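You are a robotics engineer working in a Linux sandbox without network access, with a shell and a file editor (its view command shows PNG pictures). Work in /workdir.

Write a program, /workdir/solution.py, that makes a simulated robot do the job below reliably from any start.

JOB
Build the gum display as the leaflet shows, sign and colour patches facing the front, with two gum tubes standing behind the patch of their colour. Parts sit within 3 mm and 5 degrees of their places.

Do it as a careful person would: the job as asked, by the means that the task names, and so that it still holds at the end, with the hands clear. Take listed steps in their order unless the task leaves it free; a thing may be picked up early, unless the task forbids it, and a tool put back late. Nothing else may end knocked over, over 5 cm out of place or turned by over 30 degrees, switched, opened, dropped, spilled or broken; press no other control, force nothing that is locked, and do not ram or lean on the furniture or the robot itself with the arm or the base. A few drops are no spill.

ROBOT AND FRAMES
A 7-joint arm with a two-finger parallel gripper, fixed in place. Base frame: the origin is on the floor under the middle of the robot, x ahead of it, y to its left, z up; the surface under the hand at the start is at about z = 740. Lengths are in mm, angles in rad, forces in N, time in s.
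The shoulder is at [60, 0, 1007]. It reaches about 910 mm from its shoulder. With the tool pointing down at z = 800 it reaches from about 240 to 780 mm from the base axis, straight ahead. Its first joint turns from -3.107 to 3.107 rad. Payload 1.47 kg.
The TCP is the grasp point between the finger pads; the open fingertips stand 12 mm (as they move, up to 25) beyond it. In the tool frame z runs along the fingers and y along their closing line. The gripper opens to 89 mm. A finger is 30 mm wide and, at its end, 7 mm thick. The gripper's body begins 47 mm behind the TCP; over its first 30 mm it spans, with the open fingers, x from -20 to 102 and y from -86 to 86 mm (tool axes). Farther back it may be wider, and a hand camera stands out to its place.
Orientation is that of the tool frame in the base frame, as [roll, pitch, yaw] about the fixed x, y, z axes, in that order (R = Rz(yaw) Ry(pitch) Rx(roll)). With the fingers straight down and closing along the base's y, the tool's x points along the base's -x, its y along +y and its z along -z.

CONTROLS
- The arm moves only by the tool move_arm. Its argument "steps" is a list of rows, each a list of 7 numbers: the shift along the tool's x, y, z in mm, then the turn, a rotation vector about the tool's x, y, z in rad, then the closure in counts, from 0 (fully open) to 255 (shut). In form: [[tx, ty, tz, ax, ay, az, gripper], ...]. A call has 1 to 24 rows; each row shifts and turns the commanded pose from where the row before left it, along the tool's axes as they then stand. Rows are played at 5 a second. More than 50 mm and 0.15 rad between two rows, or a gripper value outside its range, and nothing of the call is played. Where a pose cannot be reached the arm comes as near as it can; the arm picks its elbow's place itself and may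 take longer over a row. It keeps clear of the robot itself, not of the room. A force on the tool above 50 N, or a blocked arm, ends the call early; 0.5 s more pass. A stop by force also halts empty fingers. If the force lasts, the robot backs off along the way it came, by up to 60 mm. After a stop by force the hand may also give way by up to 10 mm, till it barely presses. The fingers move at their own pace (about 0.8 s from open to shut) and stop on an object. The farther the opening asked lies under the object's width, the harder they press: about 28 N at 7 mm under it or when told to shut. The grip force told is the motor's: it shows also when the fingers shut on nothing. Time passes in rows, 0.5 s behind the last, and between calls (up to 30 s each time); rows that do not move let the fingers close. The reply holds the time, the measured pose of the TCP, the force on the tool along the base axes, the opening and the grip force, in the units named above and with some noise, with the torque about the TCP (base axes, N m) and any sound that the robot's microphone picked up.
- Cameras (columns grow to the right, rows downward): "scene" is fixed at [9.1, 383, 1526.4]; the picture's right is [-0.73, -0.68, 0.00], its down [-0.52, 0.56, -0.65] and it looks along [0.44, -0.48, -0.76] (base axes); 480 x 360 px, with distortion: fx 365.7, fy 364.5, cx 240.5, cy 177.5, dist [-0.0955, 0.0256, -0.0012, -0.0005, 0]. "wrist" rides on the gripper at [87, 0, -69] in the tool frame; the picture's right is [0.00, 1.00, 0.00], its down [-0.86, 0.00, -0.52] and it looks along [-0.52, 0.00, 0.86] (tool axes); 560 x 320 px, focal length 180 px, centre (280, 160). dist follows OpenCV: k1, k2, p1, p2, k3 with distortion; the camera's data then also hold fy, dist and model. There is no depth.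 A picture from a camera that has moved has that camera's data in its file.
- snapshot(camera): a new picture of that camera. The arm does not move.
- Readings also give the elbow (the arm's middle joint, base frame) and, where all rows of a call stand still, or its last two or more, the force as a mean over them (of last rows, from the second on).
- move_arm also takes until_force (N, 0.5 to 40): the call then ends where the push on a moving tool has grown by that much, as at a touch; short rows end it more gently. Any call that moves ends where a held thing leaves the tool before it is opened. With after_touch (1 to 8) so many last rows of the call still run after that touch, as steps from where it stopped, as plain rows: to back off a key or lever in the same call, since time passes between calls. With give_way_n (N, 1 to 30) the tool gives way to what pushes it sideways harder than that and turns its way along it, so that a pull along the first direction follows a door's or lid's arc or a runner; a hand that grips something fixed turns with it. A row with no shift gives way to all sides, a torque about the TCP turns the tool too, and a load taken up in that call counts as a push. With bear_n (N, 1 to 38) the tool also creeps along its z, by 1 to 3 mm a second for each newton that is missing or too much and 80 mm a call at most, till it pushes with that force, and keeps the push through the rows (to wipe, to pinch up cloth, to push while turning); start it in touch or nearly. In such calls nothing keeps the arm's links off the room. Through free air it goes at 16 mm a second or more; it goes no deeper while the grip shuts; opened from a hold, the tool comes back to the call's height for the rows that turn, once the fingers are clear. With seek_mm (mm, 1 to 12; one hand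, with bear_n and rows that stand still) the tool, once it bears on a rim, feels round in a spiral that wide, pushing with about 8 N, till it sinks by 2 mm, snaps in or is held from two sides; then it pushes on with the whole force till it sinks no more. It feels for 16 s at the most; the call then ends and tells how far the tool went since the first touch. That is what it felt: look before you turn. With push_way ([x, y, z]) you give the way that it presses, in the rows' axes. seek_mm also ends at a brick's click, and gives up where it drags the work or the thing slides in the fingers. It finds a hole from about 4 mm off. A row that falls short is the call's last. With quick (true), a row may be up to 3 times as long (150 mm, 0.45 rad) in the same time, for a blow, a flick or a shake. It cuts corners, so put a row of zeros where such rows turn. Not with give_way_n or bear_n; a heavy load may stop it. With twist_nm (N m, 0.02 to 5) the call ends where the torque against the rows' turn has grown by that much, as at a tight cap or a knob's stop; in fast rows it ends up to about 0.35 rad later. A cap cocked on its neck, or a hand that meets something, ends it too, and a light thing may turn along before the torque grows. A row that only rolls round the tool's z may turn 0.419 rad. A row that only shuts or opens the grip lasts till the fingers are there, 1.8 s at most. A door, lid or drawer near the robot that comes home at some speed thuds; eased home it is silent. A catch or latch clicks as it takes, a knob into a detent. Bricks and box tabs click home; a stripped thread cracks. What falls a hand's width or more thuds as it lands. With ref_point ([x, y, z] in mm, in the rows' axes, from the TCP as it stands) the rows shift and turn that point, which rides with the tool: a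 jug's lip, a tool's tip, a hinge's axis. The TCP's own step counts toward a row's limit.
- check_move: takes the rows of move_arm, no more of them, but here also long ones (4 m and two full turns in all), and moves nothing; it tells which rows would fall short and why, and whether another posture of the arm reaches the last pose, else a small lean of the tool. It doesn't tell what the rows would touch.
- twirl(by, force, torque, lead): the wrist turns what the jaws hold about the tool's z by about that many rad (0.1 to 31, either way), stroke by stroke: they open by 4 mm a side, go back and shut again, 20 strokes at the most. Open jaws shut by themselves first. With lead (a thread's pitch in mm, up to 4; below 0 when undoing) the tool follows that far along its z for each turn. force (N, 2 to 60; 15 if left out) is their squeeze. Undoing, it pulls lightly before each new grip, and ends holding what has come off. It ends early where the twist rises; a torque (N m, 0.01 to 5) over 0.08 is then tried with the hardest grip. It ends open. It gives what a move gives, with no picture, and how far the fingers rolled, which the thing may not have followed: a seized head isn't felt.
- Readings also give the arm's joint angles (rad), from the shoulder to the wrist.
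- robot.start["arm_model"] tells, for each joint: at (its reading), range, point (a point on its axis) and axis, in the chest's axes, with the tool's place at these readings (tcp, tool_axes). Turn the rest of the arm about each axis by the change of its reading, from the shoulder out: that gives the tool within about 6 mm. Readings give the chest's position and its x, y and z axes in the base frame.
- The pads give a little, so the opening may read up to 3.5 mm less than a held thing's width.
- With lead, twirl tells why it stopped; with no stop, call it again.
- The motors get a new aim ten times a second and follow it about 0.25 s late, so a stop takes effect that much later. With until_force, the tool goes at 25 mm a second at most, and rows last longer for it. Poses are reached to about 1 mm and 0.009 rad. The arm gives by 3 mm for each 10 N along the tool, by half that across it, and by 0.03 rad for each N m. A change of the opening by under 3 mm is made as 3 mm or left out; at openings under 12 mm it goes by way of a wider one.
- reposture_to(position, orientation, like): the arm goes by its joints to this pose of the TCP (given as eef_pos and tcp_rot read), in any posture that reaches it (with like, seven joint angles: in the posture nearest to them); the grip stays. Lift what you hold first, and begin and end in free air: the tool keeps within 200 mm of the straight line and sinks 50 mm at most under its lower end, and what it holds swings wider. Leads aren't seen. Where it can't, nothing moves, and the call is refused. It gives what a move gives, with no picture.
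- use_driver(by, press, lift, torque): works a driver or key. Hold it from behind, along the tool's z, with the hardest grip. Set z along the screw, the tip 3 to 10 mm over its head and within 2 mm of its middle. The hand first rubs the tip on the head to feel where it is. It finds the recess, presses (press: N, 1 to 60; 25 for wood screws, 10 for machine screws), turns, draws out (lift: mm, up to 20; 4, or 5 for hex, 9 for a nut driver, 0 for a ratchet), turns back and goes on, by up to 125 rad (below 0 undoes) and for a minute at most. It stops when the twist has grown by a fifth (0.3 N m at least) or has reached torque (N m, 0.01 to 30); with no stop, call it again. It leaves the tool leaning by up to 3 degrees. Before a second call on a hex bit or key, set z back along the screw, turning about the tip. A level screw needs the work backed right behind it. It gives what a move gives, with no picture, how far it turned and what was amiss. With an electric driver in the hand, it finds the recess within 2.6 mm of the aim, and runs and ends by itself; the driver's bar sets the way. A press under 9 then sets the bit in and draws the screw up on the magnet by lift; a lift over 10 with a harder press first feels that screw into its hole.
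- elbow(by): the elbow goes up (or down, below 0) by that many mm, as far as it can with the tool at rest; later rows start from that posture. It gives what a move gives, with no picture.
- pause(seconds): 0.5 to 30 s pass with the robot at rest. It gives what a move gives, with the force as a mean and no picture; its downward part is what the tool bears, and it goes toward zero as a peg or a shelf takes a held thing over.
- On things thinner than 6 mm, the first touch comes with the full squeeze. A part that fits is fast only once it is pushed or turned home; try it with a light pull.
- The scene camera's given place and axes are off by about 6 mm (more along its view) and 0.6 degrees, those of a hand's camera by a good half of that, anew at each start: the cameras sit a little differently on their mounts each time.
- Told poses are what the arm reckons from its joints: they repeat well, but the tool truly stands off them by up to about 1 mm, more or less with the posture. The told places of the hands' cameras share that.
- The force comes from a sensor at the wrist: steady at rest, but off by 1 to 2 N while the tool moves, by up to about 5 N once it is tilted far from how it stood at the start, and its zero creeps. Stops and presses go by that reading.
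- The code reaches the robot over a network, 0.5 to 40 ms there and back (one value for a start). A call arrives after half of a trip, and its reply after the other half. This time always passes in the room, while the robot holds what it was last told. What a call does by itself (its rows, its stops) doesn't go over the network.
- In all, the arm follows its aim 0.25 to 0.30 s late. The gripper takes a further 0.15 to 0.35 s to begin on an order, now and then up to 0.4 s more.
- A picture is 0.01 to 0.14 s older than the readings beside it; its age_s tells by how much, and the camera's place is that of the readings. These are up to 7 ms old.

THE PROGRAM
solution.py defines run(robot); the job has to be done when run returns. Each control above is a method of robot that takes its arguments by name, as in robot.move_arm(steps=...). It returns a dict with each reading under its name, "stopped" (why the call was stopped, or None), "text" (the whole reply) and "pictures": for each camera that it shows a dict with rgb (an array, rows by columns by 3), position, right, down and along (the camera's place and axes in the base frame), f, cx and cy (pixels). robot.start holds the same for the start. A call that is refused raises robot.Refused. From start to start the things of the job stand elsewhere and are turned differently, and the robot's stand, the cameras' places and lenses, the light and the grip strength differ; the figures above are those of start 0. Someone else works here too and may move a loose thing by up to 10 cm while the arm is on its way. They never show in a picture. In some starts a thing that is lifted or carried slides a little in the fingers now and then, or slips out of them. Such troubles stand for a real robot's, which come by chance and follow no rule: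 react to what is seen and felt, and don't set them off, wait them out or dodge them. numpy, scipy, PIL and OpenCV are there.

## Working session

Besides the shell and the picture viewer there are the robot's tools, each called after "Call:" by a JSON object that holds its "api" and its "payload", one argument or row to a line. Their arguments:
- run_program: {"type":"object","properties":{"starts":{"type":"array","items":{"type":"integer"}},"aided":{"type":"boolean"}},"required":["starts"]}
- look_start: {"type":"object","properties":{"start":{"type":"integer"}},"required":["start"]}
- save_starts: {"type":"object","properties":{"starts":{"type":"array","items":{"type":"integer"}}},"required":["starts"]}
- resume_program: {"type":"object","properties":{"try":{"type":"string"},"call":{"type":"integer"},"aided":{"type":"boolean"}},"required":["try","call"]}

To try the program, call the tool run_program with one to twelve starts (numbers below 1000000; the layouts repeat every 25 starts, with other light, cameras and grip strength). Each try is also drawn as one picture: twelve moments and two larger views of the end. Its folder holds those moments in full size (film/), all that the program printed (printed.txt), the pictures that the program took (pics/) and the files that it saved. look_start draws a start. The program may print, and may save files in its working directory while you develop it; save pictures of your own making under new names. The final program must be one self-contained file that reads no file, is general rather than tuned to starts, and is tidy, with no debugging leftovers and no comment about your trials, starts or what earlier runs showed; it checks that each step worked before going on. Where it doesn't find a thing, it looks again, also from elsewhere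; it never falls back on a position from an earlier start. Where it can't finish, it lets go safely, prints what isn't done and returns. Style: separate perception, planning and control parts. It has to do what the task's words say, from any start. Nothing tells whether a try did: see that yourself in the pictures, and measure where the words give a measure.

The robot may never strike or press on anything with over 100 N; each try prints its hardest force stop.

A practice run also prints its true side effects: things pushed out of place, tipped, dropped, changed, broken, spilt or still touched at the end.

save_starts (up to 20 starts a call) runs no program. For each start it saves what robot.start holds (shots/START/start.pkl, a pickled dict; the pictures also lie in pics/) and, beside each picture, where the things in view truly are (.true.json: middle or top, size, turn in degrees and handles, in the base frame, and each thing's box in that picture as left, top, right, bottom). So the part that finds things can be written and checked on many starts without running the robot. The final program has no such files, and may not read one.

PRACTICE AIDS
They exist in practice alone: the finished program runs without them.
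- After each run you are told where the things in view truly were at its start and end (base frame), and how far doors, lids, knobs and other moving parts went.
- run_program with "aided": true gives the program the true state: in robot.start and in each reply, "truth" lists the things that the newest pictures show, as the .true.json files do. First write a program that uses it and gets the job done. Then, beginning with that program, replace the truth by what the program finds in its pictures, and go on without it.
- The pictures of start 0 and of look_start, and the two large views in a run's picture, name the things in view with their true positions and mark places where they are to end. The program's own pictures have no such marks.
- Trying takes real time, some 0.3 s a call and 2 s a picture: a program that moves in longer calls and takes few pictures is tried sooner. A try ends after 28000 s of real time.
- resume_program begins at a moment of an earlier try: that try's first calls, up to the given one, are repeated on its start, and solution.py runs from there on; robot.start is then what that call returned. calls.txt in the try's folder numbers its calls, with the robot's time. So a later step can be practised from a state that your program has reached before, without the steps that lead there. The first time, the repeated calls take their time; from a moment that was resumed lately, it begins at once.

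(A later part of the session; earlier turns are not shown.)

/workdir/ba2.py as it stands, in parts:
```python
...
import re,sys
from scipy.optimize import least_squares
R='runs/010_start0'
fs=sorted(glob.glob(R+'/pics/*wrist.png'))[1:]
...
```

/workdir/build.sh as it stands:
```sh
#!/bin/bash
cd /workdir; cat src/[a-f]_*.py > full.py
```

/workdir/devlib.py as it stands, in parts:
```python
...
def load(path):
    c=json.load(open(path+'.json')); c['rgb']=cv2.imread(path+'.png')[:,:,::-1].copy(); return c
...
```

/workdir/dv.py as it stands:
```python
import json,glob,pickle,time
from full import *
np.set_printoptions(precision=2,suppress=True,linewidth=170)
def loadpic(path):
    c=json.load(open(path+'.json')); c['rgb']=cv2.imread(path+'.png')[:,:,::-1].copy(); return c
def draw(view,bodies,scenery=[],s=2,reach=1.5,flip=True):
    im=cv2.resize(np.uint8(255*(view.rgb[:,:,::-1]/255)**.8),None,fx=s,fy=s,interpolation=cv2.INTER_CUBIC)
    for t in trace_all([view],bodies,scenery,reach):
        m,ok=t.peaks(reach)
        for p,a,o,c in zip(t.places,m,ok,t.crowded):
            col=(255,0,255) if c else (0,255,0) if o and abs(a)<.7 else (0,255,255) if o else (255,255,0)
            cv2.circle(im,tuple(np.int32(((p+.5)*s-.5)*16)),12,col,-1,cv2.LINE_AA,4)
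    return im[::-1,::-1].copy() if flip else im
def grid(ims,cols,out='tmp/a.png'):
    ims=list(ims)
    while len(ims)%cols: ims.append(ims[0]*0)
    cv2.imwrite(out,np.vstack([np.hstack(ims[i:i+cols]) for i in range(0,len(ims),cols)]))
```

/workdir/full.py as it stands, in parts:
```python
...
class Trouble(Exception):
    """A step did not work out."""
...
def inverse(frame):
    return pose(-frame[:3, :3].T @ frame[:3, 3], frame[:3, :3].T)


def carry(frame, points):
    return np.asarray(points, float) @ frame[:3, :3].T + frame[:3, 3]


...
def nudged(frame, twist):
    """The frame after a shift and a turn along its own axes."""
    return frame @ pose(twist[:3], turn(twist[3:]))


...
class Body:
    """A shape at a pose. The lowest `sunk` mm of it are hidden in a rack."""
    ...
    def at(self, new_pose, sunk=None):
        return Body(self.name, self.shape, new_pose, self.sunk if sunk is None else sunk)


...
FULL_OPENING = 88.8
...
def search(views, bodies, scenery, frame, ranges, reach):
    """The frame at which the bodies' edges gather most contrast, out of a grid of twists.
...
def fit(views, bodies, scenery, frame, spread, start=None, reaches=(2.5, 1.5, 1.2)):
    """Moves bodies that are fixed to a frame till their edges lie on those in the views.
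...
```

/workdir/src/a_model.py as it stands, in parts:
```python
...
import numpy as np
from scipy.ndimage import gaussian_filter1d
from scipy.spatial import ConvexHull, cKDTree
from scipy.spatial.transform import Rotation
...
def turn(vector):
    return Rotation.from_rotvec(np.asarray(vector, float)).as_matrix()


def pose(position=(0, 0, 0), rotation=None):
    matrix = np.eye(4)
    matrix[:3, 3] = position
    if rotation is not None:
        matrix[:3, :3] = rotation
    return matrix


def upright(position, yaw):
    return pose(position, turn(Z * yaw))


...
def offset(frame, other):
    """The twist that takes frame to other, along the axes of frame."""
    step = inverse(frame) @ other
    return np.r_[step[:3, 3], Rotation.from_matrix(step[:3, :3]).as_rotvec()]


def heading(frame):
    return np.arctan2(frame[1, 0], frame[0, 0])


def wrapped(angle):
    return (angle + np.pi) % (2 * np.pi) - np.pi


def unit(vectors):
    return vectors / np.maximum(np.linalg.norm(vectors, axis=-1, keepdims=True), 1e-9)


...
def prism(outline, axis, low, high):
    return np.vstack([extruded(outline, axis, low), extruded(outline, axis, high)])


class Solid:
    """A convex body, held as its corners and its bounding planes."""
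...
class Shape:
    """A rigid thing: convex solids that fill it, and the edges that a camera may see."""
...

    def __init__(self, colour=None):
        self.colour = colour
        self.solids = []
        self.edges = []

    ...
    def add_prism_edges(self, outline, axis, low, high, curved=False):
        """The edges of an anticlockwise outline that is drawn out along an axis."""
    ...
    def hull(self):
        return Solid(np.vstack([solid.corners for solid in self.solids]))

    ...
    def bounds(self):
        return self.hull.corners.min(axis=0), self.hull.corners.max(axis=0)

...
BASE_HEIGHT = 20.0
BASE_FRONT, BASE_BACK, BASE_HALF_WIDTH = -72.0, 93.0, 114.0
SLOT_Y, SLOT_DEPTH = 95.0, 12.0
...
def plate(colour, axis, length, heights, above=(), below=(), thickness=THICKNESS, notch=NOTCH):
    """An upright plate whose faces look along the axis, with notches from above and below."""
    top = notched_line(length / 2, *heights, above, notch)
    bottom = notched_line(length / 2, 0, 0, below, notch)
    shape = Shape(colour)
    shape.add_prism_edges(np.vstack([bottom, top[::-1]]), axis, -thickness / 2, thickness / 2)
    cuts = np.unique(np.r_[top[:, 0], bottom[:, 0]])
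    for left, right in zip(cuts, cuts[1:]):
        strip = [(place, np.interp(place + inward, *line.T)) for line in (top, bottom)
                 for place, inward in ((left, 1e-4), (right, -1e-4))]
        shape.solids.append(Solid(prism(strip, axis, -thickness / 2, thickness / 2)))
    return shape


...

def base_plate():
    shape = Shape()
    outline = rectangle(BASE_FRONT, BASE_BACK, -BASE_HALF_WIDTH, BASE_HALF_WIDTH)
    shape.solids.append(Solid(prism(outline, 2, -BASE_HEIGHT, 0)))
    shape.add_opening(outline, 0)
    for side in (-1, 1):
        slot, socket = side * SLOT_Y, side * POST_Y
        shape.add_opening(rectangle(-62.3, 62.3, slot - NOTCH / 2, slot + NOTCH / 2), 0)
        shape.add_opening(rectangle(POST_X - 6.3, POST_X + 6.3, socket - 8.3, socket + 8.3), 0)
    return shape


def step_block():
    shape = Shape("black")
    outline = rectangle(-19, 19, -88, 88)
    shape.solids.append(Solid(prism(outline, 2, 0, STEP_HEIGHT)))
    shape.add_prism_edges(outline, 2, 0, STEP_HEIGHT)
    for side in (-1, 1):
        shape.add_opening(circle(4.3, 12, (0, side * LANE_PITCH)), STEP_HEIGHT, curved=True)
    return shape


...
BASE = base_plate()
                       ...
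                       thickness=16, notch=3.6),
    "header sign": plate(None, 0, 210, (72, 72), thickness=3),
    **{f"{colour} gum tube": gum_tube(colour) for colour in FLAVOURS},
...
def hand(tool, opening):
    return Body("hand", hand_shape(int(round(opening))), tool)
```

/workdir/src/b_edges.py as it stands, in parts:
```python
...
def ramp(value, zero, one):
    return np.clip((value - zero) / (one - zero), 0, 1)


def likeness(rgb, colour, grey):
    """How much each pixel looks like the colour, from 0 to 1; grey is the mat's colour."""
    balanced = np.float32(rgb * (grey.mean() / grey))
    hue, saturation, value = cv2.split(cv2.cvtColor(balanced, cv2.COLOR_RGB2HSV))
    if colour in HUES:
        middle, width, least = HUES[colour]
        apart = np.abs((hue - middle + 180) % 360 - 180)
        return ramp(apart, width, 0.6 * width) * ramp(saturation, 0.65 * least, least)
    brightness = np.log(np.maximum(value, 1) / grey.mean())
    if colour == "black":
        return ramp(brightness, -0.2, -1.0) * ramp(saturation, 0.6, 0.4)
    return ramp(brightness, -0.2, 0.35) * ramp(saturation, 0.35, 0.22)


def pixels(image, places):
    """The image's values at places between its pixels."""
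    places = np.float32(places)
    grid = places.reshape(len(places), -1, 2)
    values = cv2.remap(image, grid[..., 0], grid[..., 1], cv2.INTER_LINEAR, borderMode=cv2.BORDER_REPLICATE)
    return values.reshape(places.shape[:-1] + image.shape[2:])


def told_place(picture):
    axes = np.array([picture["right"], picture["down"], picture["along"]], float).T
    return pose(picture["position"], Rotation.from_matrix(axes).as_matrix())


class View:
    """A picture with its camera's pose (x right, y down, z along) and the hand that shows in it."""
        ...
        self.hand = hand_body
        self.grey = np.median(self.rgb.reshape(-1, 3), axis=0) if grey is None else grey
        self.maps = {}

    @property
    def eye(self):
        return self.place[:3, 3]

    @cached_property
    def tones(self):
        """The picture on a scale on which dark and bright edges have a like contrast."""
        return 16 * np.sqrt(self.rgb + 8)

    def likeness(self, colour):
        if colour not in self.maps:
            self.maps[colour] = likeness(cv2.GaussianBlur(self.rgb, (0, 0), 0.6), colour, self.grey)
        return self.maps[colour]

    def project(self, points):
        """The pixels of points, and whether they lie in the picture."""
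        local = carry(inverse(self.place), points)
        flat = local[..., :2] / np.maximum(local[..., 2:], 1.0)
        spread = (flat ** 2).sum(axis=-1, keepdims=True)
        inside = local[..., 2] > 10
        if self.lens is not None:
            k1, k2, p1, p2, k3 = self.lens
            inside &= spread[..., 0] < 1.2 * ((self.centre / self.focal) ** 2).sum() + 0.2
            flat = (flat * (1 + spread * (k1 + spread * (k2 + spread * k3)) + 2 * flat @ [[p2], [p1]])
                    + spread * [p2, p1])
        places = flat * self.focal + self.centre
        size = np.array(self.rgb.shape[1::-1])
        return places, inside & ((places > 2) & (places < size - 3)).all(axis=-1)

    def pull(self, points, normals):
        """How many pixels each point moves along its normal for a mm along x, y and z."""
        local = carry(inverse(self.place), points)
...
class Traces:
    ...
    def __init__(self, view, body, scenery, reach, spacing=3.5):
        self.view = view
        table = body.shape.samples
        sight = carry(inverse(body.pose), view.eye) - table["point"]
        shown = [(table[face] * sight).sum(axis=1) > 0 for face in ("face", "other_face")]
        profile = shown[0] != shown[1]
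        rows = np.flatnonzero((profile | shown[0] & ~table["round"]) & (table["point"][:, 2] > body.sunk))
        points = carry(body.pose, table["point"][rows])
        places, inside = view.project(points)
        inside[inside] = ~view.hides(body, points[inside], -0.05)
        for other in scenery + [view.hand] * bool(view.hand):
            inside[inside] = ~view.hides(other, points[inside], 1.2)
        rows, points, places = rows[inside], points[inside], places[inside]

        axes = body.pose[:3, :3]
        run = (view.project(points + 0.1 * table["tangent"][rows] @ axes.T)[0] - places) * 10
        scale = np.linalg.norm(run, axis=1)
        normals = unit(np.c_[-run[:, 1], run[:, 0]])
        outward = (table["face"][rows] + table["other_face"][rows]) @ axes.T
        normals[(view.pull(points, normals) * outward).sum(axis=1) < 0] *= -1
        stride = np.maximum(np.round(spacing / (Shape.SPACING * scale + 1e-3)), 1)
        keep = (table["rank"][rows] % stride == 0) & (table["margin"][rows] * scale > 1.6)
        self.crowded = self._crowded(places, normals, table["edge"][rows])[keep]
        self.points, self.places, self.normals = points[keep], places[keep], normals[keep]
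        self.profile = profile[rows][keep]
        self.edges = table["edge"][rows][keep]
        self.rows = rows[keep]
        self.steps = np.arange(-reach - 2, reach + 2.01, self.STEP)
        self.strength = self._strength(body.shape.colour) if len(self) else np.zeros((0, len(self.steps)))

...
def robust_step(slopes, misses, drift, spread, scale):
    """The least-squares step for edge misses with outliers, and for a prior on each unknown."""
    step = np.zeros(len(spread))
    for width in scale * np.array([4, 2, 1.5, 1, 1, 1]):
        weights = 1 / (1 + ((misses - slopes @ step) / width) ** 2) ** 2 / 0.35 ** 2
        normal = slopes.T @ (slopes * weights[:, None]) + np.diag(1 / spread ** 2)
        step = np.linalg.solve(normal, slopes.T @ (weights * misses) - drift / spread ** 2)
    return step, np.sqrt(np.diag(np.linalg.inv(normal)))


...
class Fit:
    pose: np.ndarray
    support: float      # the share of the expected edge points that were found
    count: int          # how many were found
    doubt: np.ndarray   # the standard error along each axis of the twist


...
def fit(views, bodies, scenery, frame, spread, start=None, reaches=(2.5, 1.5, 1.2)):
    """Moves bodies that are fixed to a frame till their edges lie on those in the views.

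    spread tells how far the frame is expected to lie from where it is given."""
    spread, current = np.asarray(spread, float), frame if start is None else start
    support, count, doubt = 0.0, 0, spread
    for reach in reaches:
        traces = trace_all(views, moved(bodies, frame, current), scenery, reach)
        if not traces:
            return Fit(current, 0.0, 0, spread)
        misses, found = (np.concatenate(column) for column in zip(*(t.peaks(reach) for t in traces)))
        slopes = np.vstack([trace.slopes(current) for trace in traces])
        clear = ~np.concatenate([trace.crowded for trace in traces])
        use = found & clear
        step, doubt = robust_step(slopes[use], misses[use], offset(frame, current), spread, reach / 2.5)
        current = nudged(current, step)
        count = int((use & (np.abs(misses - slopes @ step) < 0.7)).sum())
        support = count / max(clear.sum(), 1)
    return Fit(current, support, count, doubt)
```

View /workdir/tmp/a.png

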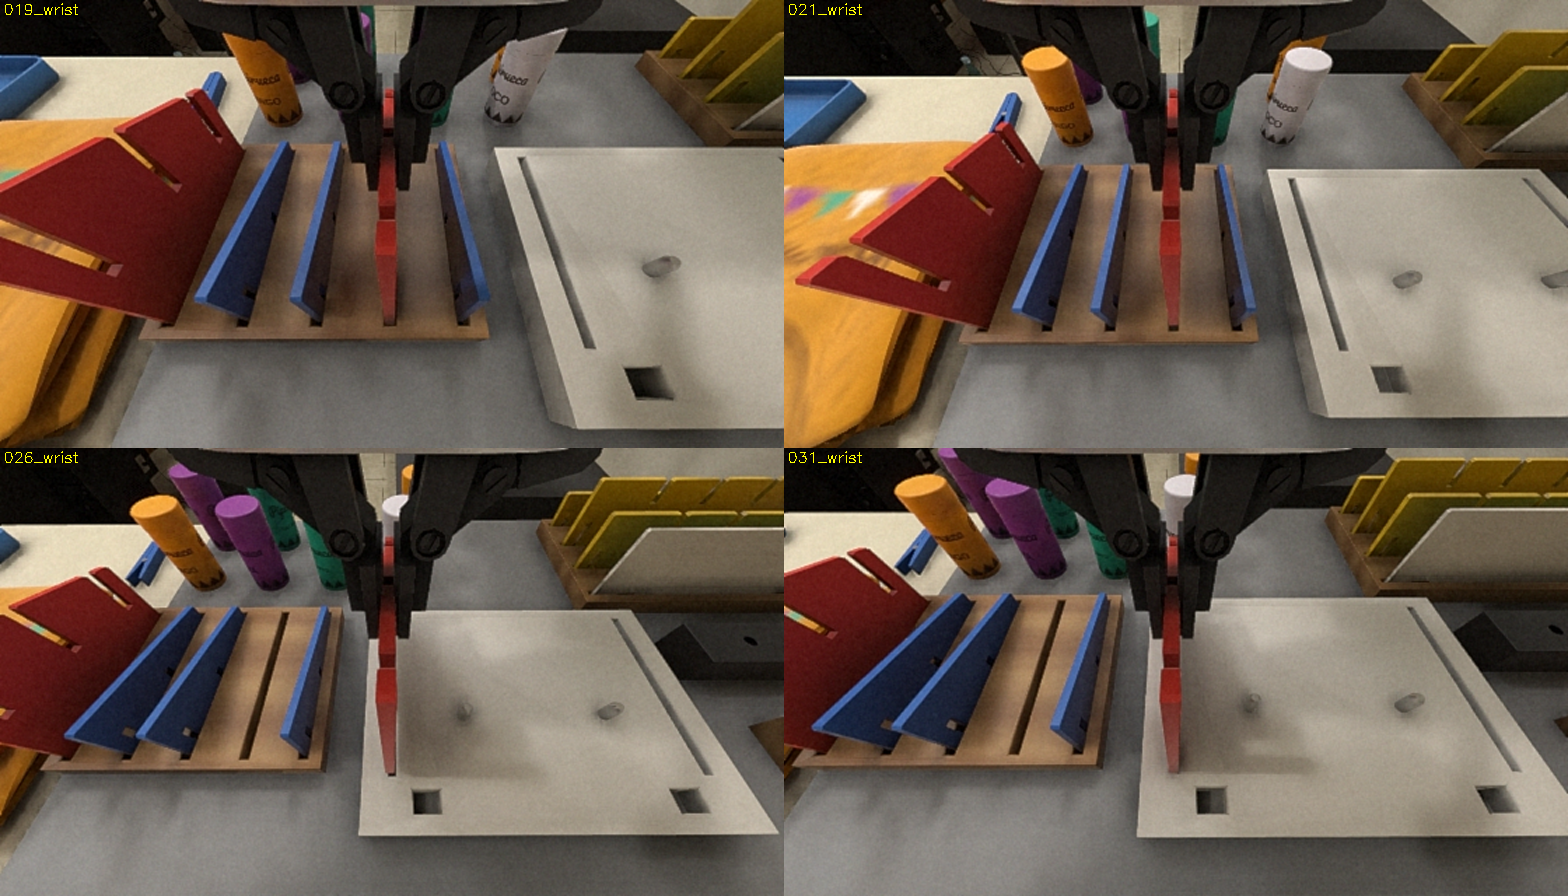

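```bash
cd /workdir; export OMP_NUM_THREADS=1 OPENBLAS_NUM_THREADS=1
python3 - <<'E'
s=open('src/b_edges.py').read()
s=s.replace('''        self.rows = rows[keep]
''','')
s=s.replace('''    return step, np.sqrt(np.diag(np.linalg.inv(normal)))''','''    return step, np.linalg.inv(normal)''')
s=s.replace('''    doubt: np.ndarray   # the standard error along each axis of the twist''','''    doubt: np.ndarray   # the covariance of the pose, as a twist along its own axes''')
s=s.replace("0.0, 0, spread\n","0.0, 0, np.diag(spread ** 2)\n").replace("Fit(current, 0.0, 0, spread)","Fit(current, 0.0, 0, doubt)")
s=s.replace("return ramp(brightness, -0.2, 0.35) * ramp(saturation, 0.35, 0.22)","return ramp(brightness, -0.2, 0.35) * ramp(saturation, 0.35, 0.22)")
open('src/b_edges.py','w').write(s)
s=open('src/a_model.py').read()
s=s.replace("-72.0, 93.0, 114.0","-72.0, 93.0, 113.7")
s=s.replace('''def base_plate():
    shape = Shape()''','''def base_plate():
    shape = Shape("white")''')
s=s.replace('plate(None, 0, 210','plate("white", 0, 210')
s=s.replace("from scipy.spatial import","from scipy.optimize import least_squares\nfrom scipy.spatial import")
open('src/a_model.py','w').write(s)
E
cat > src/c_find.py <<'E'


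# ======================================================================================
# Perception: finding things
# ======================================================================================

class Chart:
    """Views laid flat onto level slices of a square region, to spot the tops of upright things."""

    def __init__(self, views, centre, radius, cell=2.0):
        self.views, self.cell = views, cell
        ticks = np.arange(-radius, radius + cell, cell)
        self.ground = np.stack(np.meshgrid(ticks, ticks, indexing="ij"), axis=-1) + centre[:2]

    def slice(self, colour, height):
        """Per cell: the likeness to the colour, and the direction of edges beside that colour.

        The direction is a complex number with twice the angle of the edge's normal."""
        points = np.dstack([self.ground, np.full(self.ground.shape[:2], height)])
        seen, like, edges = 0, 0, 0
        for view in self.views:
            places, inside = view.project(points)
            steepness = unit(view.eye - points)[..., 2]
            weight = inside * pixels(view.open_pixels, places) * ramp(steepness, 0.4, 0.7)
            tones = pixels(view.tones, places)
            slope = cv2.Sobel(tones, -1, 0, 1, scale=1 / 8) + 1j * cv2.Sobel(tones, -1, 1, 0, scale=1 / 8)
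            near = pixels(view.likeness(colour), places)
            edge = (slope ** 2).sum(axis=2) / ((np.abs(slope) ** 2).sum(axis=2) + 7 ** 2)
            seen, like = seen + weight, like + weight * near
            edges = edges + weight * edge * cv2.dilate(near, np.ones((5, 5), np.uint8))
        seen = np.maximum(seen, min(1.5, 0.7 * len(self.views)))
        return like / seen, np.complex64(gaussian_filter(edges / seen, 0.6))

    def candidates(self, shape, floor, count):
        """The likeliest poses of a shape that stands upright at the floor's height."""
        points, normals, probe = shape.crown
        levels, layer = np.unique(np.round((points[:, 2] - probe[2]) / 6) * 6 + probe[2], return_inverse=True)
        likes, edges = zip(*(self.slice(shape.colour, floor + level) for level in levels))
        cells = np.argwhere(likes[np.abs(levels - probe[2]).argmin()] > 0.3)
        if not len(cells):
            return []
        border = int(np.linalg.norm(points - probe, axis=1).max() / self.cell) + 2
        edges = np.pad(np.array(edges), ((0, 0), (border, border), (border, border)))
        yaws = np.arange(0, shape.period, min(2 / border, 0.1)) if shape.period else [0.0]
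        origins = np.ravel_multi_index((0, *(cells + border).T), edges.shape)[:, None]
        scores = []
        for yaw in yaws:
            steps = np.rint((points - probe) @ turn(Z * yaw).T / self.cell).astype(int)
            strides = (layer * edges.shape[1] + steps[:, 0]) * edges.shape[2] + steps[:, 1]
            directions = np.complex64(np.exp(-2j * (normals + yaw)) / len(points))
            scores.append((edges.ravel()[origins + strides] @ directions).real)
        scores, places, poses = np.array(scores), self.ground[tuple(cells.T)], []
        while len(poses) < count and scores.max() > 0.08:
            row, column = np.unravel_index(scores.argmax(), scores.shape)
            poses.append(upright([*places[column], floor], yaws[row]) @ pose([-probe[0], -probe[1], 0]))
            alike = np.abs(wrapped(np.array(yaws) - yaws[row])) < 1.6
            scores[np.ix_(alike, np.linalg.norm(places - places[column], axis=1) < 14)] = 0
        return poses
E
python3 - <<'E'
s=open('src/a_model.py').read()
s=s.replace("from scipy.ndimage import gaussian_filter1d","from scipy.ndimage import gaussian_filter, gaussian_filter1d")
s=s.replace('''    def __init__(self, colour=None):
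        self.colour = colour
''','''    def __init__(self, colour=None, period=2 * np.pi):
        self.colour = colour
        self.period = period  # the turn about z after which its outline is the same; 0 if round
''')
s=s.replace('''    @cached_property
    def skin(self):''','''    @cached_property
    def crown(self):
        """Points round the top faces, the angles of their normals, and a point on top, mid-way."""
        table = self.samples
        faces = np.stack([table["face"], table["other_face"]])
        rows = np.flatnonzero((faces[..., 2].max(axis=0) > 0.9) & (np.abs(table["tangent"][:, 2]) < 0.4))
        rows = rows[table["point"][rows, 2] > self.top(table["point"][rows]) - 1]
        rows = rows[np.linspace(0, len(rows) - 1, min(len(rows), 80)).astype(int)]
        normals = np.arctan2(table["tangent"][rows, 0], -table["tangent"][rows, 1])
        spot = np.array([[4.5, 0, 0]] if self.bounds[1][0] > 5 else [[0, 9, 0]], float)
        return table["point"][rows], normals, spot[0] + Z * self.top(spot)

    def top(self, points):
        """The height of the hull's top over each of the points."""
        up = self.hull.normals[:, 2] > 0.5
        normals, levels = self.hull.normals[up], self.hull.levels[up]
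        return ((levels - points[:, :2] @ normals[:, :2].T) / normals[:, 2]).min(axis=1)

    @cached_property
    def skin(self):''')
s=s.replace("    shape = Shape(colour)\n    shape.add_prism_edges(np.vstack","    shape = Shape(colour, np.pi if heights[0] == heights[1] else 2 * np.pi)\n    shape.add_prism_edges(np.vstack")
s=s.replace('Shape("black")','Shape("black", np.pi)').replace("    shape = Shape(colour)\n    shape.solids.append(Solid(prism(circle","    shape = Shape(colour, 0)\n    shape.solids.append(Solid(prism(circle")
open('src/a_model.py','w').write(s)
E
./build.sh
cat > t_base.py <<'E'
from dv import *
def true_display(n):
    th=json.load(open(f'shots/{n}/pics/000_scene.true.json'))['things']+json.load(open(f'shots/{n}/pics/000_wrist.true.json'))['things']
    ref={'tall wall':(318-495,157+45),'medium wall':(356-495,202),'low wall':(280-495,202),'header sign':(394-495,202)}
    t=[t for t in th if t['name'] in ref][0];yaw=np.radians(t['yaw']+90)
    return upright([*t['centre'][:2],769],yaw)@pose([-ref[t['name']][0],-ref[t['name']][1],0])
if __name__=='__main__':
  for n in range(25):
    st=pickle.load(open(f'shots/{n}/start.pkl','rb'));T=true_display(n)
    tool=pose(st['eef_pos'],Rotation.from_euler('xyz',st['tcp_rot']).as_matrix())
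    out=[]
    for cam in ('scene','wrist'):
        p=st['pictures'][cam];v=View(p,told_place(p),hand(tool,88.8) if cam=='wrist' else None)
        t=time.time();c=Chart([v],np.array([450,0.]),550,5.).candidates(BASE,769,6);t=time.time()-t
        e=[offset(T,k) for k in c]
        good=[(i,int(np.degrees(x[5])),int(np.hypot(*x[:2]))) for i,x in enumerate(e) if np.hypot(*x[:2])<40]
        out.append(f'{cam} {t:.1f}s {good}')
    print(n,T[:2,3].round(),int(np.degrees(heading(T))),st['eef_pos'],out)
E
python3 t_base.py
```

```text
0 [495. -45.] 0 [280.2, -286.7, 1069.2] ['scene 0.3s [(0, 0, 5), (1, 179, 29), (2, 0, 15), (3, 179, 33), (4, 3, 15), (5, 0, 20)]', 'wrist 0.1s [(0, 0, 11), (1, 179, 6), (2, 3, 4), (3, 0, 20)]']
1 [453. 389.] 45 [407.4, 190.9, 1080.9] ['scene 0.3s [(0, 0, 4), (1, -179, 24), (2, -179, 26), (3, -2, 15), (4, -2, 9), (5, -175, 10)]', 'wrist 0.1s [(0, 0, 2), (1, -179, 24), (2, 176, 10), (3, -179, 34), (4, -2, 17), (5, -2, 11)]']
2 [523. 389.] 45 [461.3, 265.1, 1079.6] ['scene 0.3s [(0, 0, 2), (1, -179, 17), (2, -2, 15), (3, -175, 19), (4, -175, 5), (5, 0, 20)]', 'wrist 0.1s [(0, 0, 2), (1, -179, 20), (2, -175, 6), (3, -179, 24), (4, 0, 13), (5, -2, 11)]']
3 [495. -95.] 0 [454.7, -88.2, 1063.2] ['scene 0.3s [(0, 0, 0), (1, 179, 20), (2, 0, 15), (3, 179, 21), (4, 0, 14), (5, 175, 4)]', 'wrist 0.2s [(0, 0, 0), (1, 179, 19), (2, 179, 28), (3, 0, 15), (4, 0, 14), (5, -176, 24)]']
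4 [488. 353.] 45 [458.1, -67.6, 1065.9] ['scene 0.1s [(0, 0, 12), (1, -179, 7), (2, -2, 16), (3, -179, 16), (4, -179, 15), (5, 0, 21)]', 'wrist 0.2s [(0, 0, 9), (1, -179, 32), (2, -179, 36), (3, -2, 19)]']
5 [523. 318.] 45 [333.4, 409.6, 1047.7] ['scene 0.2s [(0, 0, 18), (1, -179, 36), (2, 176, 32), (3, -2, 12), (4, 0, 37), (5, 0, 13)]', 'wrist 0.1s [(0, 0, 1), (1, -179, 18), (2, -2, 14), (3, -179, 25), (4, -179, 20), (5, 0, 28)]']
6 [488. 353.] 45 [367.8, -7.4, 1083.7] ['scene 0.2s [(0, 0, 11), (1, -179, 20), (2, -179, 14), (3, -2, 25), (4, -2, 6), (5, -179, 31)]', 'wrist 0.2s [(0, 0, 3), (1, -179, 22), (2, -2, 17), (3, -179, 10), (4, -179, 35), (5, 176, 22)]']
7 [523. 318.] 45 [472.8, 15.8, 1077.2] ['scene 0.3s [(0, 0, 29), (1, -179, 11), (2, 176, 14), (3, -2, 33), (4, -2, 33)]', 'wrist 0.2s [(0, 0, 3), (1, -179, 25), (2, -175, 11), (3, -2, 10), (4, 0, 12), (5, -179, 4)]']
8 [488. 424.] 45 [402.9, 145.8, 1006.3] ['scene 0.3s [(0, 0, 8), (1, -179, 22), (2, -179, 30), (3, -2, 22), (4, -179, 21), (5, -2, 14)]', 'wrist 0.1s [(0, 0, 8), (1, -179, 28), (2, -179, 14), (3, 176, 28), (4, 0, 6), (5, -2, 13)]']
9 [594. 247.] 45 [451.1, -103.8, 1039.9] ['scene 0.1s [(0, 0, 9), (1, -179, 25), (2, -2, 7), (3, -179, 31), (4, 0, 29), (5, 176, 26)]', 'wrist 0.1s [(0, 0, 8), (1, -179, 22), (2, -2, 10), (3, 0, 9), (4, 172, 9), (5, -179, 22)]']
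10 [559. 353.] 45 [402.8, 32.2, 1061.3] ['scene 0.1s [(0, 0, 4), (1, -179, 17), (2, 0, 25), (3, -179, 19), (4, -2, 9), (5, -179, 30)]', 'wrist 0.2s [(0, 0, 2), (1, -179, 20), (2, -179, 25), (3, 0, 14), (4, 176, 6), (5, -2, 16)]']
11 [495. -95.] 0 [144.9, -354.4, 1077.2] ['scene 0.3s [(0, 0, 5), (1, 179, 20), (2, 0, 20), (3, 179, 27), (4, 0, 15), (5, 0, 16)]', 'wrist 0.1s []']
12 [495. -95.] 0 [455.9, -81.0, 1069.1] ['scene 0.4s [(0, 0, 5), (1, 179, 25), (2, 0, 10), (3, 175, 10), (4, 179, 26), (5, 3, 15)]', 'wrist 0.2s [(0, 0, 0), (1, 179, 24), (2, 0, 15), (3, 0, 15), (4, 179, 28), (5, 175, 9)]']
13 [523. 247.] 45 [271.3, 263.0, 1002.2] ['scene 0.2s [(0, 0, 10), (1, -179, 11), (2, -179, 20), (3, 0, 11), (4, -179, 16), (5, 0, 22)]', 'wrist 0.1s [(0, 0, 14), (1, -179, 29), (2, 0, 10), (3, -175, 16), (4, -179, 35), (5, 0, 11)]']
14 [453. 389.] 45 [378.6, 100.6, 1075.6] ['scene 0.1s [(0, 0, 11), (1, -179, 14), (2, 0, 24), (3, -175, 10), (4, -179, 11), (5, -2, 22)]', 'wrist 0.2s [(0, 0, 2), (1, -179, 20), (2, -179, 6), (3, -179, 25), (4, -2, 15), (5, -179, 24)]']
15 [523. 247.] 45 [407.2, -220.4, 1057.8] ['scene 0.2s [(0, 0, 5), (1, -179, 18), (2, -179, 25), (3, -2, 17), (4, 0, 18), (5, 176, 5)]', 'wrist 0.2s [(0, 0, 4), (1, -179, 25), (3, 176, 12), (4, -179, 4), (5, -6, 12)]']
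16 [ 495. -145.] 0 [212.4, -320.8, 1028.5] ['scene 0.2s [(0, 0, 7), (1, 179, 29), (2, 0, 11), (3, 179, 33), (4, 179, 35), (5, 0, 20)]', 'wrist 0.1s [(3, 0, 19), (4, 175, 31)]']
17 [452. 388.] 45 [455.6, -83.6, 1003.8] ['scene 0.1s [(0, 0, 13), (1, -179, 31), (2, -179, 28), (3, -2, 10), (4, -179, 19), (5, 0, 10)]', 'wrist 0.1s []']
18 [453. 389.] 45 [475.0, 108.3, 991.6] ['scene 0.4s [(0, 0, 8), (1, -179, 27), (2, -179, 30), (3, 0, 14), (4, -179, 31), (5, -179, 13)]', 'wrist 0.1s [(0, 0, 4), (1, -179, 24), (2, -179, 30), (3, -179, 11), (4, -179, 26), (5, -2, 18)]']
19 [594. 318.] 45 [455.0, -88.7, 1042.4] ['scene 0.3s [(0, 0, 11), (1, -179, 15), (2, -179, 6), (3, -179, 15), (4, 0, 12), (5, -2, 22)]', 'wrist 0.2s [(0, 0, 9), (1, -179, 27), (2, -6, 7), (3, -179, 5), (5, -175, 31)]']
20 [488. 353.] 45 [213.9, 398.4, 1097.5] ['scene 0.1s [(0, 0, 19), (1, -179, 31), (2, -2, 9), (3, 0, 28), (4, -179, 32), (5, 0, 37)]', 'wrist 0.2s [(0, 0, 3), (1, -179, 21), (2, -2, 10), (3, -179, 25), (4, 176, 25), (5, 0, 12)]']
21 [488. 353.] 45 [449.3, 288.6, 1043.2] ['scene 0.1s [(0, 0, 14), (1, -179, 36), (2, -179, 36), (3, -2, 14), (4, -179, 22), (5, 0, 27)]', 'wrist 0.1s [(0, 0, 3), (1, -179, 18), (2, -179, 25), (3, 0, 17), (4, -179, 20), (5, -2, 10)]']
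22 [559. 283.] 45 [434.9, 163.2, 1005.8] ['scene 0.2s [(0, -2, 4), (1, -179, 24), (2, -2, 14), (3, -179, 29), (4, -179, 26), (5, 0, 22)]', 'wrist 0.1s [(0, 0, 3), (1, -179, 20), (2, 0, 13), (3, -175, 6), (4, -179, 24), (5, -2, 11)]']
23 [453. 389.] 45 [166.4, 360.7, 1042.3] ['scene 0.1s [(0, 0, 14), (1, -179, 28), (2, -2, 8), (3, -179, 35), (4, -2, 26), (5, -179, 28)]', 'wrist 0.1s [(0, 0, 6), (1, -179, 17), (2, -2, 8), (3, -179, 24), (4, 0, 20), (5, -179, 20)]']
24 [523. 318.] 45 [279.3, 236.7, 1019.6] ['scene 0.1s [(0, 0, 6), (1, -179, 18), (2, -179, 25), (3, -2, 7), (4, -179, 20), (5, 0, 28)]', 'wrist 0.1s [(0, 0, 4), (1, -179, 22), (2, -179, 30), (3, -2, 17), (4, -175, 22), (5, 0, 12)]']
```

```bash
cd /workdir; export OMP_NUM_THREADS=1 OPENBLAS_NUM_THREADS=1
cat >> src/c_find.py <<'E'


def overlap(body, other):
    """Whether two bodies claim the same room."""
    middle = np.mean(body.shape.bounds, axis=0)
    inner = carry(body.pose, middle + 0.8 * (body.shape.skin[::5] - middle))
    return (other.shape.hull.distance(carry(inverse(other.pose), inner)) < 3).mean() > 0.1


def locate(views, body, scenery, slack):
    """Fits an upright body that is known to within the slack, in mm."""
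    span = np.abs(body.shape.bounds[1][:2]).max()
    steps = np.linspace(-slack, slack, 2 * int(slack / 1.2) + 1)
    ranges = {0: steps, 1: steps}
    if body.shape.period:
        ranges[5] = np.linspace(-1, 1, 11) * min(slack / span, 0.15)
    scale = max(view.focal[0] / np.linalg.norm(view.eye - body.position) for view in views)
    start = search(views, [body], scenery, body.pose, ranges, np.ceil(2 * slack * scale) + 2)
    spread = (slack, slack, 2.0, 0.004, 0.004, slack / span if body.shape.period else 1e-4)
    return fit(views, [body], scenery, body.pose, spread, start)


def calibrate(sightings, mount, display):
    """The hand camera's pose on the tool and the display's pose that best explain the sightings.

    A sighting is a pose of the tool with the fit of the base in a picture taken from there."""
    arm_doubt = np.diag(np.repeat([0.3, 0.001], 3) ** 2)
    whiteners = [np.linalg.inv(np.linalg.cholesky(4 * seen.doubt + arm_doubt)) for _, seen in sightings]

    def misses(unknowns):
        new_mount, new_display = nudged(mount, unknowns[:6]), nudged(display, unknowns[6:])
        rows = [unknowns[:6] / np.repeat([3.5, 0.007], 3), new_display[2, :2] / 0.001]
        for (tool, seen), whitener in zip(sightings, whiteners):
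            rows.append(whitener @ offset(seen.pose, tool @ mount @ inverse(tool @ new_mount) @ new_display))
        return np.concatenate(rows)

    best = least_squares(misses, np.zeros(12), loss="soft_l1", f_scale=2, x_scale=np.tile(np.repeat([1, 0.005], 3), 2))
    note("calibration", best.x[:6] * [1, 1, 1, 1e3, 1e3, 1e3], "rms", np.sqrt(np.mean(misses(best.x) ** 2)))  #DEV
    return nudged(mount, best.x[:6]), nudged(display, best.x[6:])
E
cat > src/d_plan.py <<'E'


# ======================================================================================
# Planning
# ======================================================================================

DOWN = np.diag([-1.0, 1.0, -1.0])


def tool_turn(yaw, lean=0.0):
    """The tool pointing down with its camera looking towards the yaw; a lean lifts the camera."""
    return turn(Z * yaw) @ turn(Y * lean) @ DOWN


def tool_yaw(tool):
    return np.arctan2(-tool[0, 1], tool[1, 1])


def azimuth(frame):
    return np.arctan2(frame[1, 3], frame[0, 3])


def wrist_angle(tool):
    """Roughly where the last joint stands with the tool at this pose."""
    return wrapped(np.pi + azimuth(tool) - tool_yaw(tool))


def between(start, end, shares):
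    """Poses on the straight way between two, with the turn that keeps the wrist off its stop."""
    spin = wrapped(azimuth(end) - azimuth(start)) + wrist_angle(start) - wrist_angle(end)
    rest = Rotation.from_matrix(start[:3, :3].T @ turn(-Z * spin) @ end[:3, :3]).as_rotvec()
    return [pose(start[:3, 3] + share * (end[:3, 3] - start[:3, 3]),
                 turn(Z * spin * share) @ start[:3, :3] @ turn(rest * share)) for share in shares]


def way(start, end, stride, swing=0.14):
    """Even steps from one pose to another, none longer than the stride or the swing."""
    first = offset(start, between(start, end, [0.01])[0]) * 100
    count = int(max(np.linalg.norm(first[:3]) / stride, 1.1 * np.linalg.norm(first[3:]) / swing)) + 1
    shares = np.arange(1, count + 1) / count
    if count > 2 and stride > 15:
        shares = np.r_[0.25 / count, 0.9 / count, (np.arange(1, count - 1) + 0.8) / count, 1 - 0.3 / count, 1]
    return between(start, end, shares)


def clearance(mover, bodies, lifts=(0,)):
    """The least gap between a body and the others, also when it is raised by each of the lifts."""
    back = inverse(mover.pose)
    cloud = np.vstack([carry(back @ body.pose, body.shape.skin) for body in bodies] + [np.full((1, 3), 999.0)])
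    cloud = np.vstack([cloud - lift * back[:3, 2] for lift in lifts])
    low, high = mover.shape.bounds
    cloud = cloud[((cloud > low - 15) & (cloud < high + 15)).all(axis=1)]
    return min(solid.distance(cloud).min(initial=15) for solid in mover.shape.solids)
E
cat > src/e_arm.py <<'E'


# ======================================================================================
# Control
# ======================================================================================

SHUT = 255


def closure_for(opening):
    return float(np.interp(opening, (0, 11.9, 22.7, 36.7, 54, 72.1, FULL_OPENING), (SHUT, 220, 190, 150, 100, 50, 0)))


class Arm:
    """Moves the tool along paths of poses and keeps track of what it was told."""

    def __init__(self, robot):
        self.robot = robot
        self.reading = robot.start
        self.aim = self.tool
        self.closure = closure_for(self.opening)

    @property
    def tool(self):
        return pose(self.reading["eef_pos"], Rotation.from_euler("xyz", self.reading["tcp_rot"]).as_matrix())

    @property
    def opening(self):
        return self.reading["gripper_width"]

    def rows(self, path):
        return [[*map(float, offset(before, after)), self.closure] for before, after in zip([self.aim] + path, path)]

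    def play(self, path, **options):
        """Follows the path; False if it was stopped on the way."""
        for first in range(0, len(path), 24):
            piece = path[first:first + 24]
            self.reading = self.robot.move_arm(steps=self.rows(piece), **options)
            self.aim = piece[-1]
            if self.reading["stopped"]:
                note("stopped:", self.reading["stopped"], self.tool[:3, 3], self.reading["force"])  #DEV
                self.aim = self.tool
                return False
        return True

    def reaches(self, *poses):
        """Whether the tool can go to these poses, one after another."""
        path = []
        for before, after in zip((self.aim,) + poses, poses):
            path += between(before, after, (1 / 3, 2 / 3, 1))
        text = self.robot.check_move(steps=self.rows(path))["text"]
        if "every row is in reach" not in text: note("check:", text[:300])  #DEV
        return "every row is in reach" in text

    def move(self, *poses, stride=42.0):
        """Goes through free air by way of the poses and comes to rest at the last."""
        path = []
        for before, after in zip((self.aim,) + poses, poses):
            path += way(before, after, stride)
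        if not self.play(path + [poses[-1]] * 2):
            raise Trouble(f"the arm was stopped on its way ({self.reading['stopped']})")
        error = offset(self.tool, poses[-1])
        if np.linalg.norm(error[:3]) > 1.2 or np.abs(error[3:]).max() > 0.008:
            note("move error", error * [1, 1, 1, 1e3, 1e3, 1e3])  #DEV
            self.aim = self.tool
            self.play(way(self.aim, poses[-1], stride) + [poses[-1]] * 2)
E
cat > src/f_job.py <<'E'


# ======================================================================================
# The job
# ======================================================================================

class Job:
    def __init__(self, robot):
        self.robot = robot
        self.arm = Arm(robot)
        self.mount = inverse(self.arm.tool) @ told_place(robot.start["pictures"]["wrist"])
        self.grey = None

    def snap(self):
        picture = self.robot.snapshot(camera="wrist")["pictures"]["wrist"]
        tool = self.arm.tool
        return View(picture, tool @ self.mount, hand(tool, self.arm.opening), self.grey)

    def look(self, target, distance, stances):
        for yaw, lean in stances:
            camera = tool_turn(yaw, lean) @ self.mount[:3, :3]
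            tool = pose(target - distance * camera[:, 2], camera) @ inverse(self.mount)
            if self.arm.reaches(tool):
                self.arm.move(tool)
                note("look", target, np.degrees([yaw, lean]), self.arm.reading["joint angles"], wrist_angle(tool))
                return self.snap()
        return None

def run(robot):
    import pickle
    job = Job(robot)
    picture = robot.start["pictures"]["scene"]
    view = View(picture, told_place(picture))
    guess = Chart([view], np.array([450, 0.]), 550, 5.).candidates(BASE, 769, 3)[0]
    view = job.look(guess[:3, 3], 400, [(azimuth(guess) + np.pi, 0.4)])
    base = Body("base", BASE, guess, -5)
    fits = [locate([view], base.at(c), [], 12) for c in Chart([view], guess[:3, 3], 200, 3.).candidates(BASE, 769, 2)]
    note([(f.support, f.count) for f in fits])
    display = max(fits, key=lambda f: f.count).pose
    views, sightings = [], []
    for yaw, lean, distance in ((180, 0.4, 240), (90, 0.4, 250), (90, 0, 270), (180, 0, 270), (270, 0, 270), (270, 0.4, 250)):
        view = job.look(carry(display, [10, 0, 0]), distance, [(heading(display) + np.radians(yaw), lean)])
        if view:
            near = locate([view], base.at(display), [], 9)
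            seen = fit([view], [base.at(near.pose)], [], near.pose, np.repeat([10, 0.03], 3))
            note(near.support, seen.support, seen.count, offset(display, seen.pose) * [1, 1, 1, 1e3, 1e3, 1e3], np.sqrt(np.diag(seen.doubt)) * [1, 1, 1, 1e3, 1e3, 1e3])
            sightings.append((job.arm.tool, seen)); views.append(view)
    job.mount, display = calibrate(sightings, job.mount, display)
    note("display", display[:3, 3], np.degrees(heading(display)), display[2, :2] * 1000)
    for view, (tool, _) in zip(views, sightings):
        view.place = tool @ job.mount
    for x, y in ((0, -270), (0, -90), (0, 90), (0, 270), (-170, 270), (-170, 90), (-170, -90), (-170, -270)):
        yaw = heading(display) + np.pi
        view = job.look(carry(display, [x, y, 30]), 260, [(yaw, 0.4), (yaw, 0.2), (yaw, 0), (yaw, 0.6)])
        if view: views.append(view)
    pickle.dump(([(np.uint8(v.rgb), v.focal[0], v.place, v.hand.pose) for v in views], display, job.mount, [(t, s.pose, s.doubt) for t, s in sightings]), open("survey.pkl", "wb"))
E
cat > build.sh <<'E'
#!/bin/bash
# dev build: full.py (with notes) -> solution.py ; "./build.sh final" strips the notes
cd /workdir; cat src/[a-f]_*.py > tmp/body.py
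if [ "$1" = final ]; then grep -v '#DEV' tmp/body.py > solution.py; else cat tmp/body.py src/z_dev.py > full.py; cp full.py solution.py; fi
E
cat > src/z_dev.py <<'E'


np.set_printoptions(precision=2, suppress=True, linewidth=200)
def note(*items):
    print(*[round(float(i), 2) if isinstance(i, (float, np.floating)) else i for i in items])
E
./build.sh
```

```text
(no output)
```

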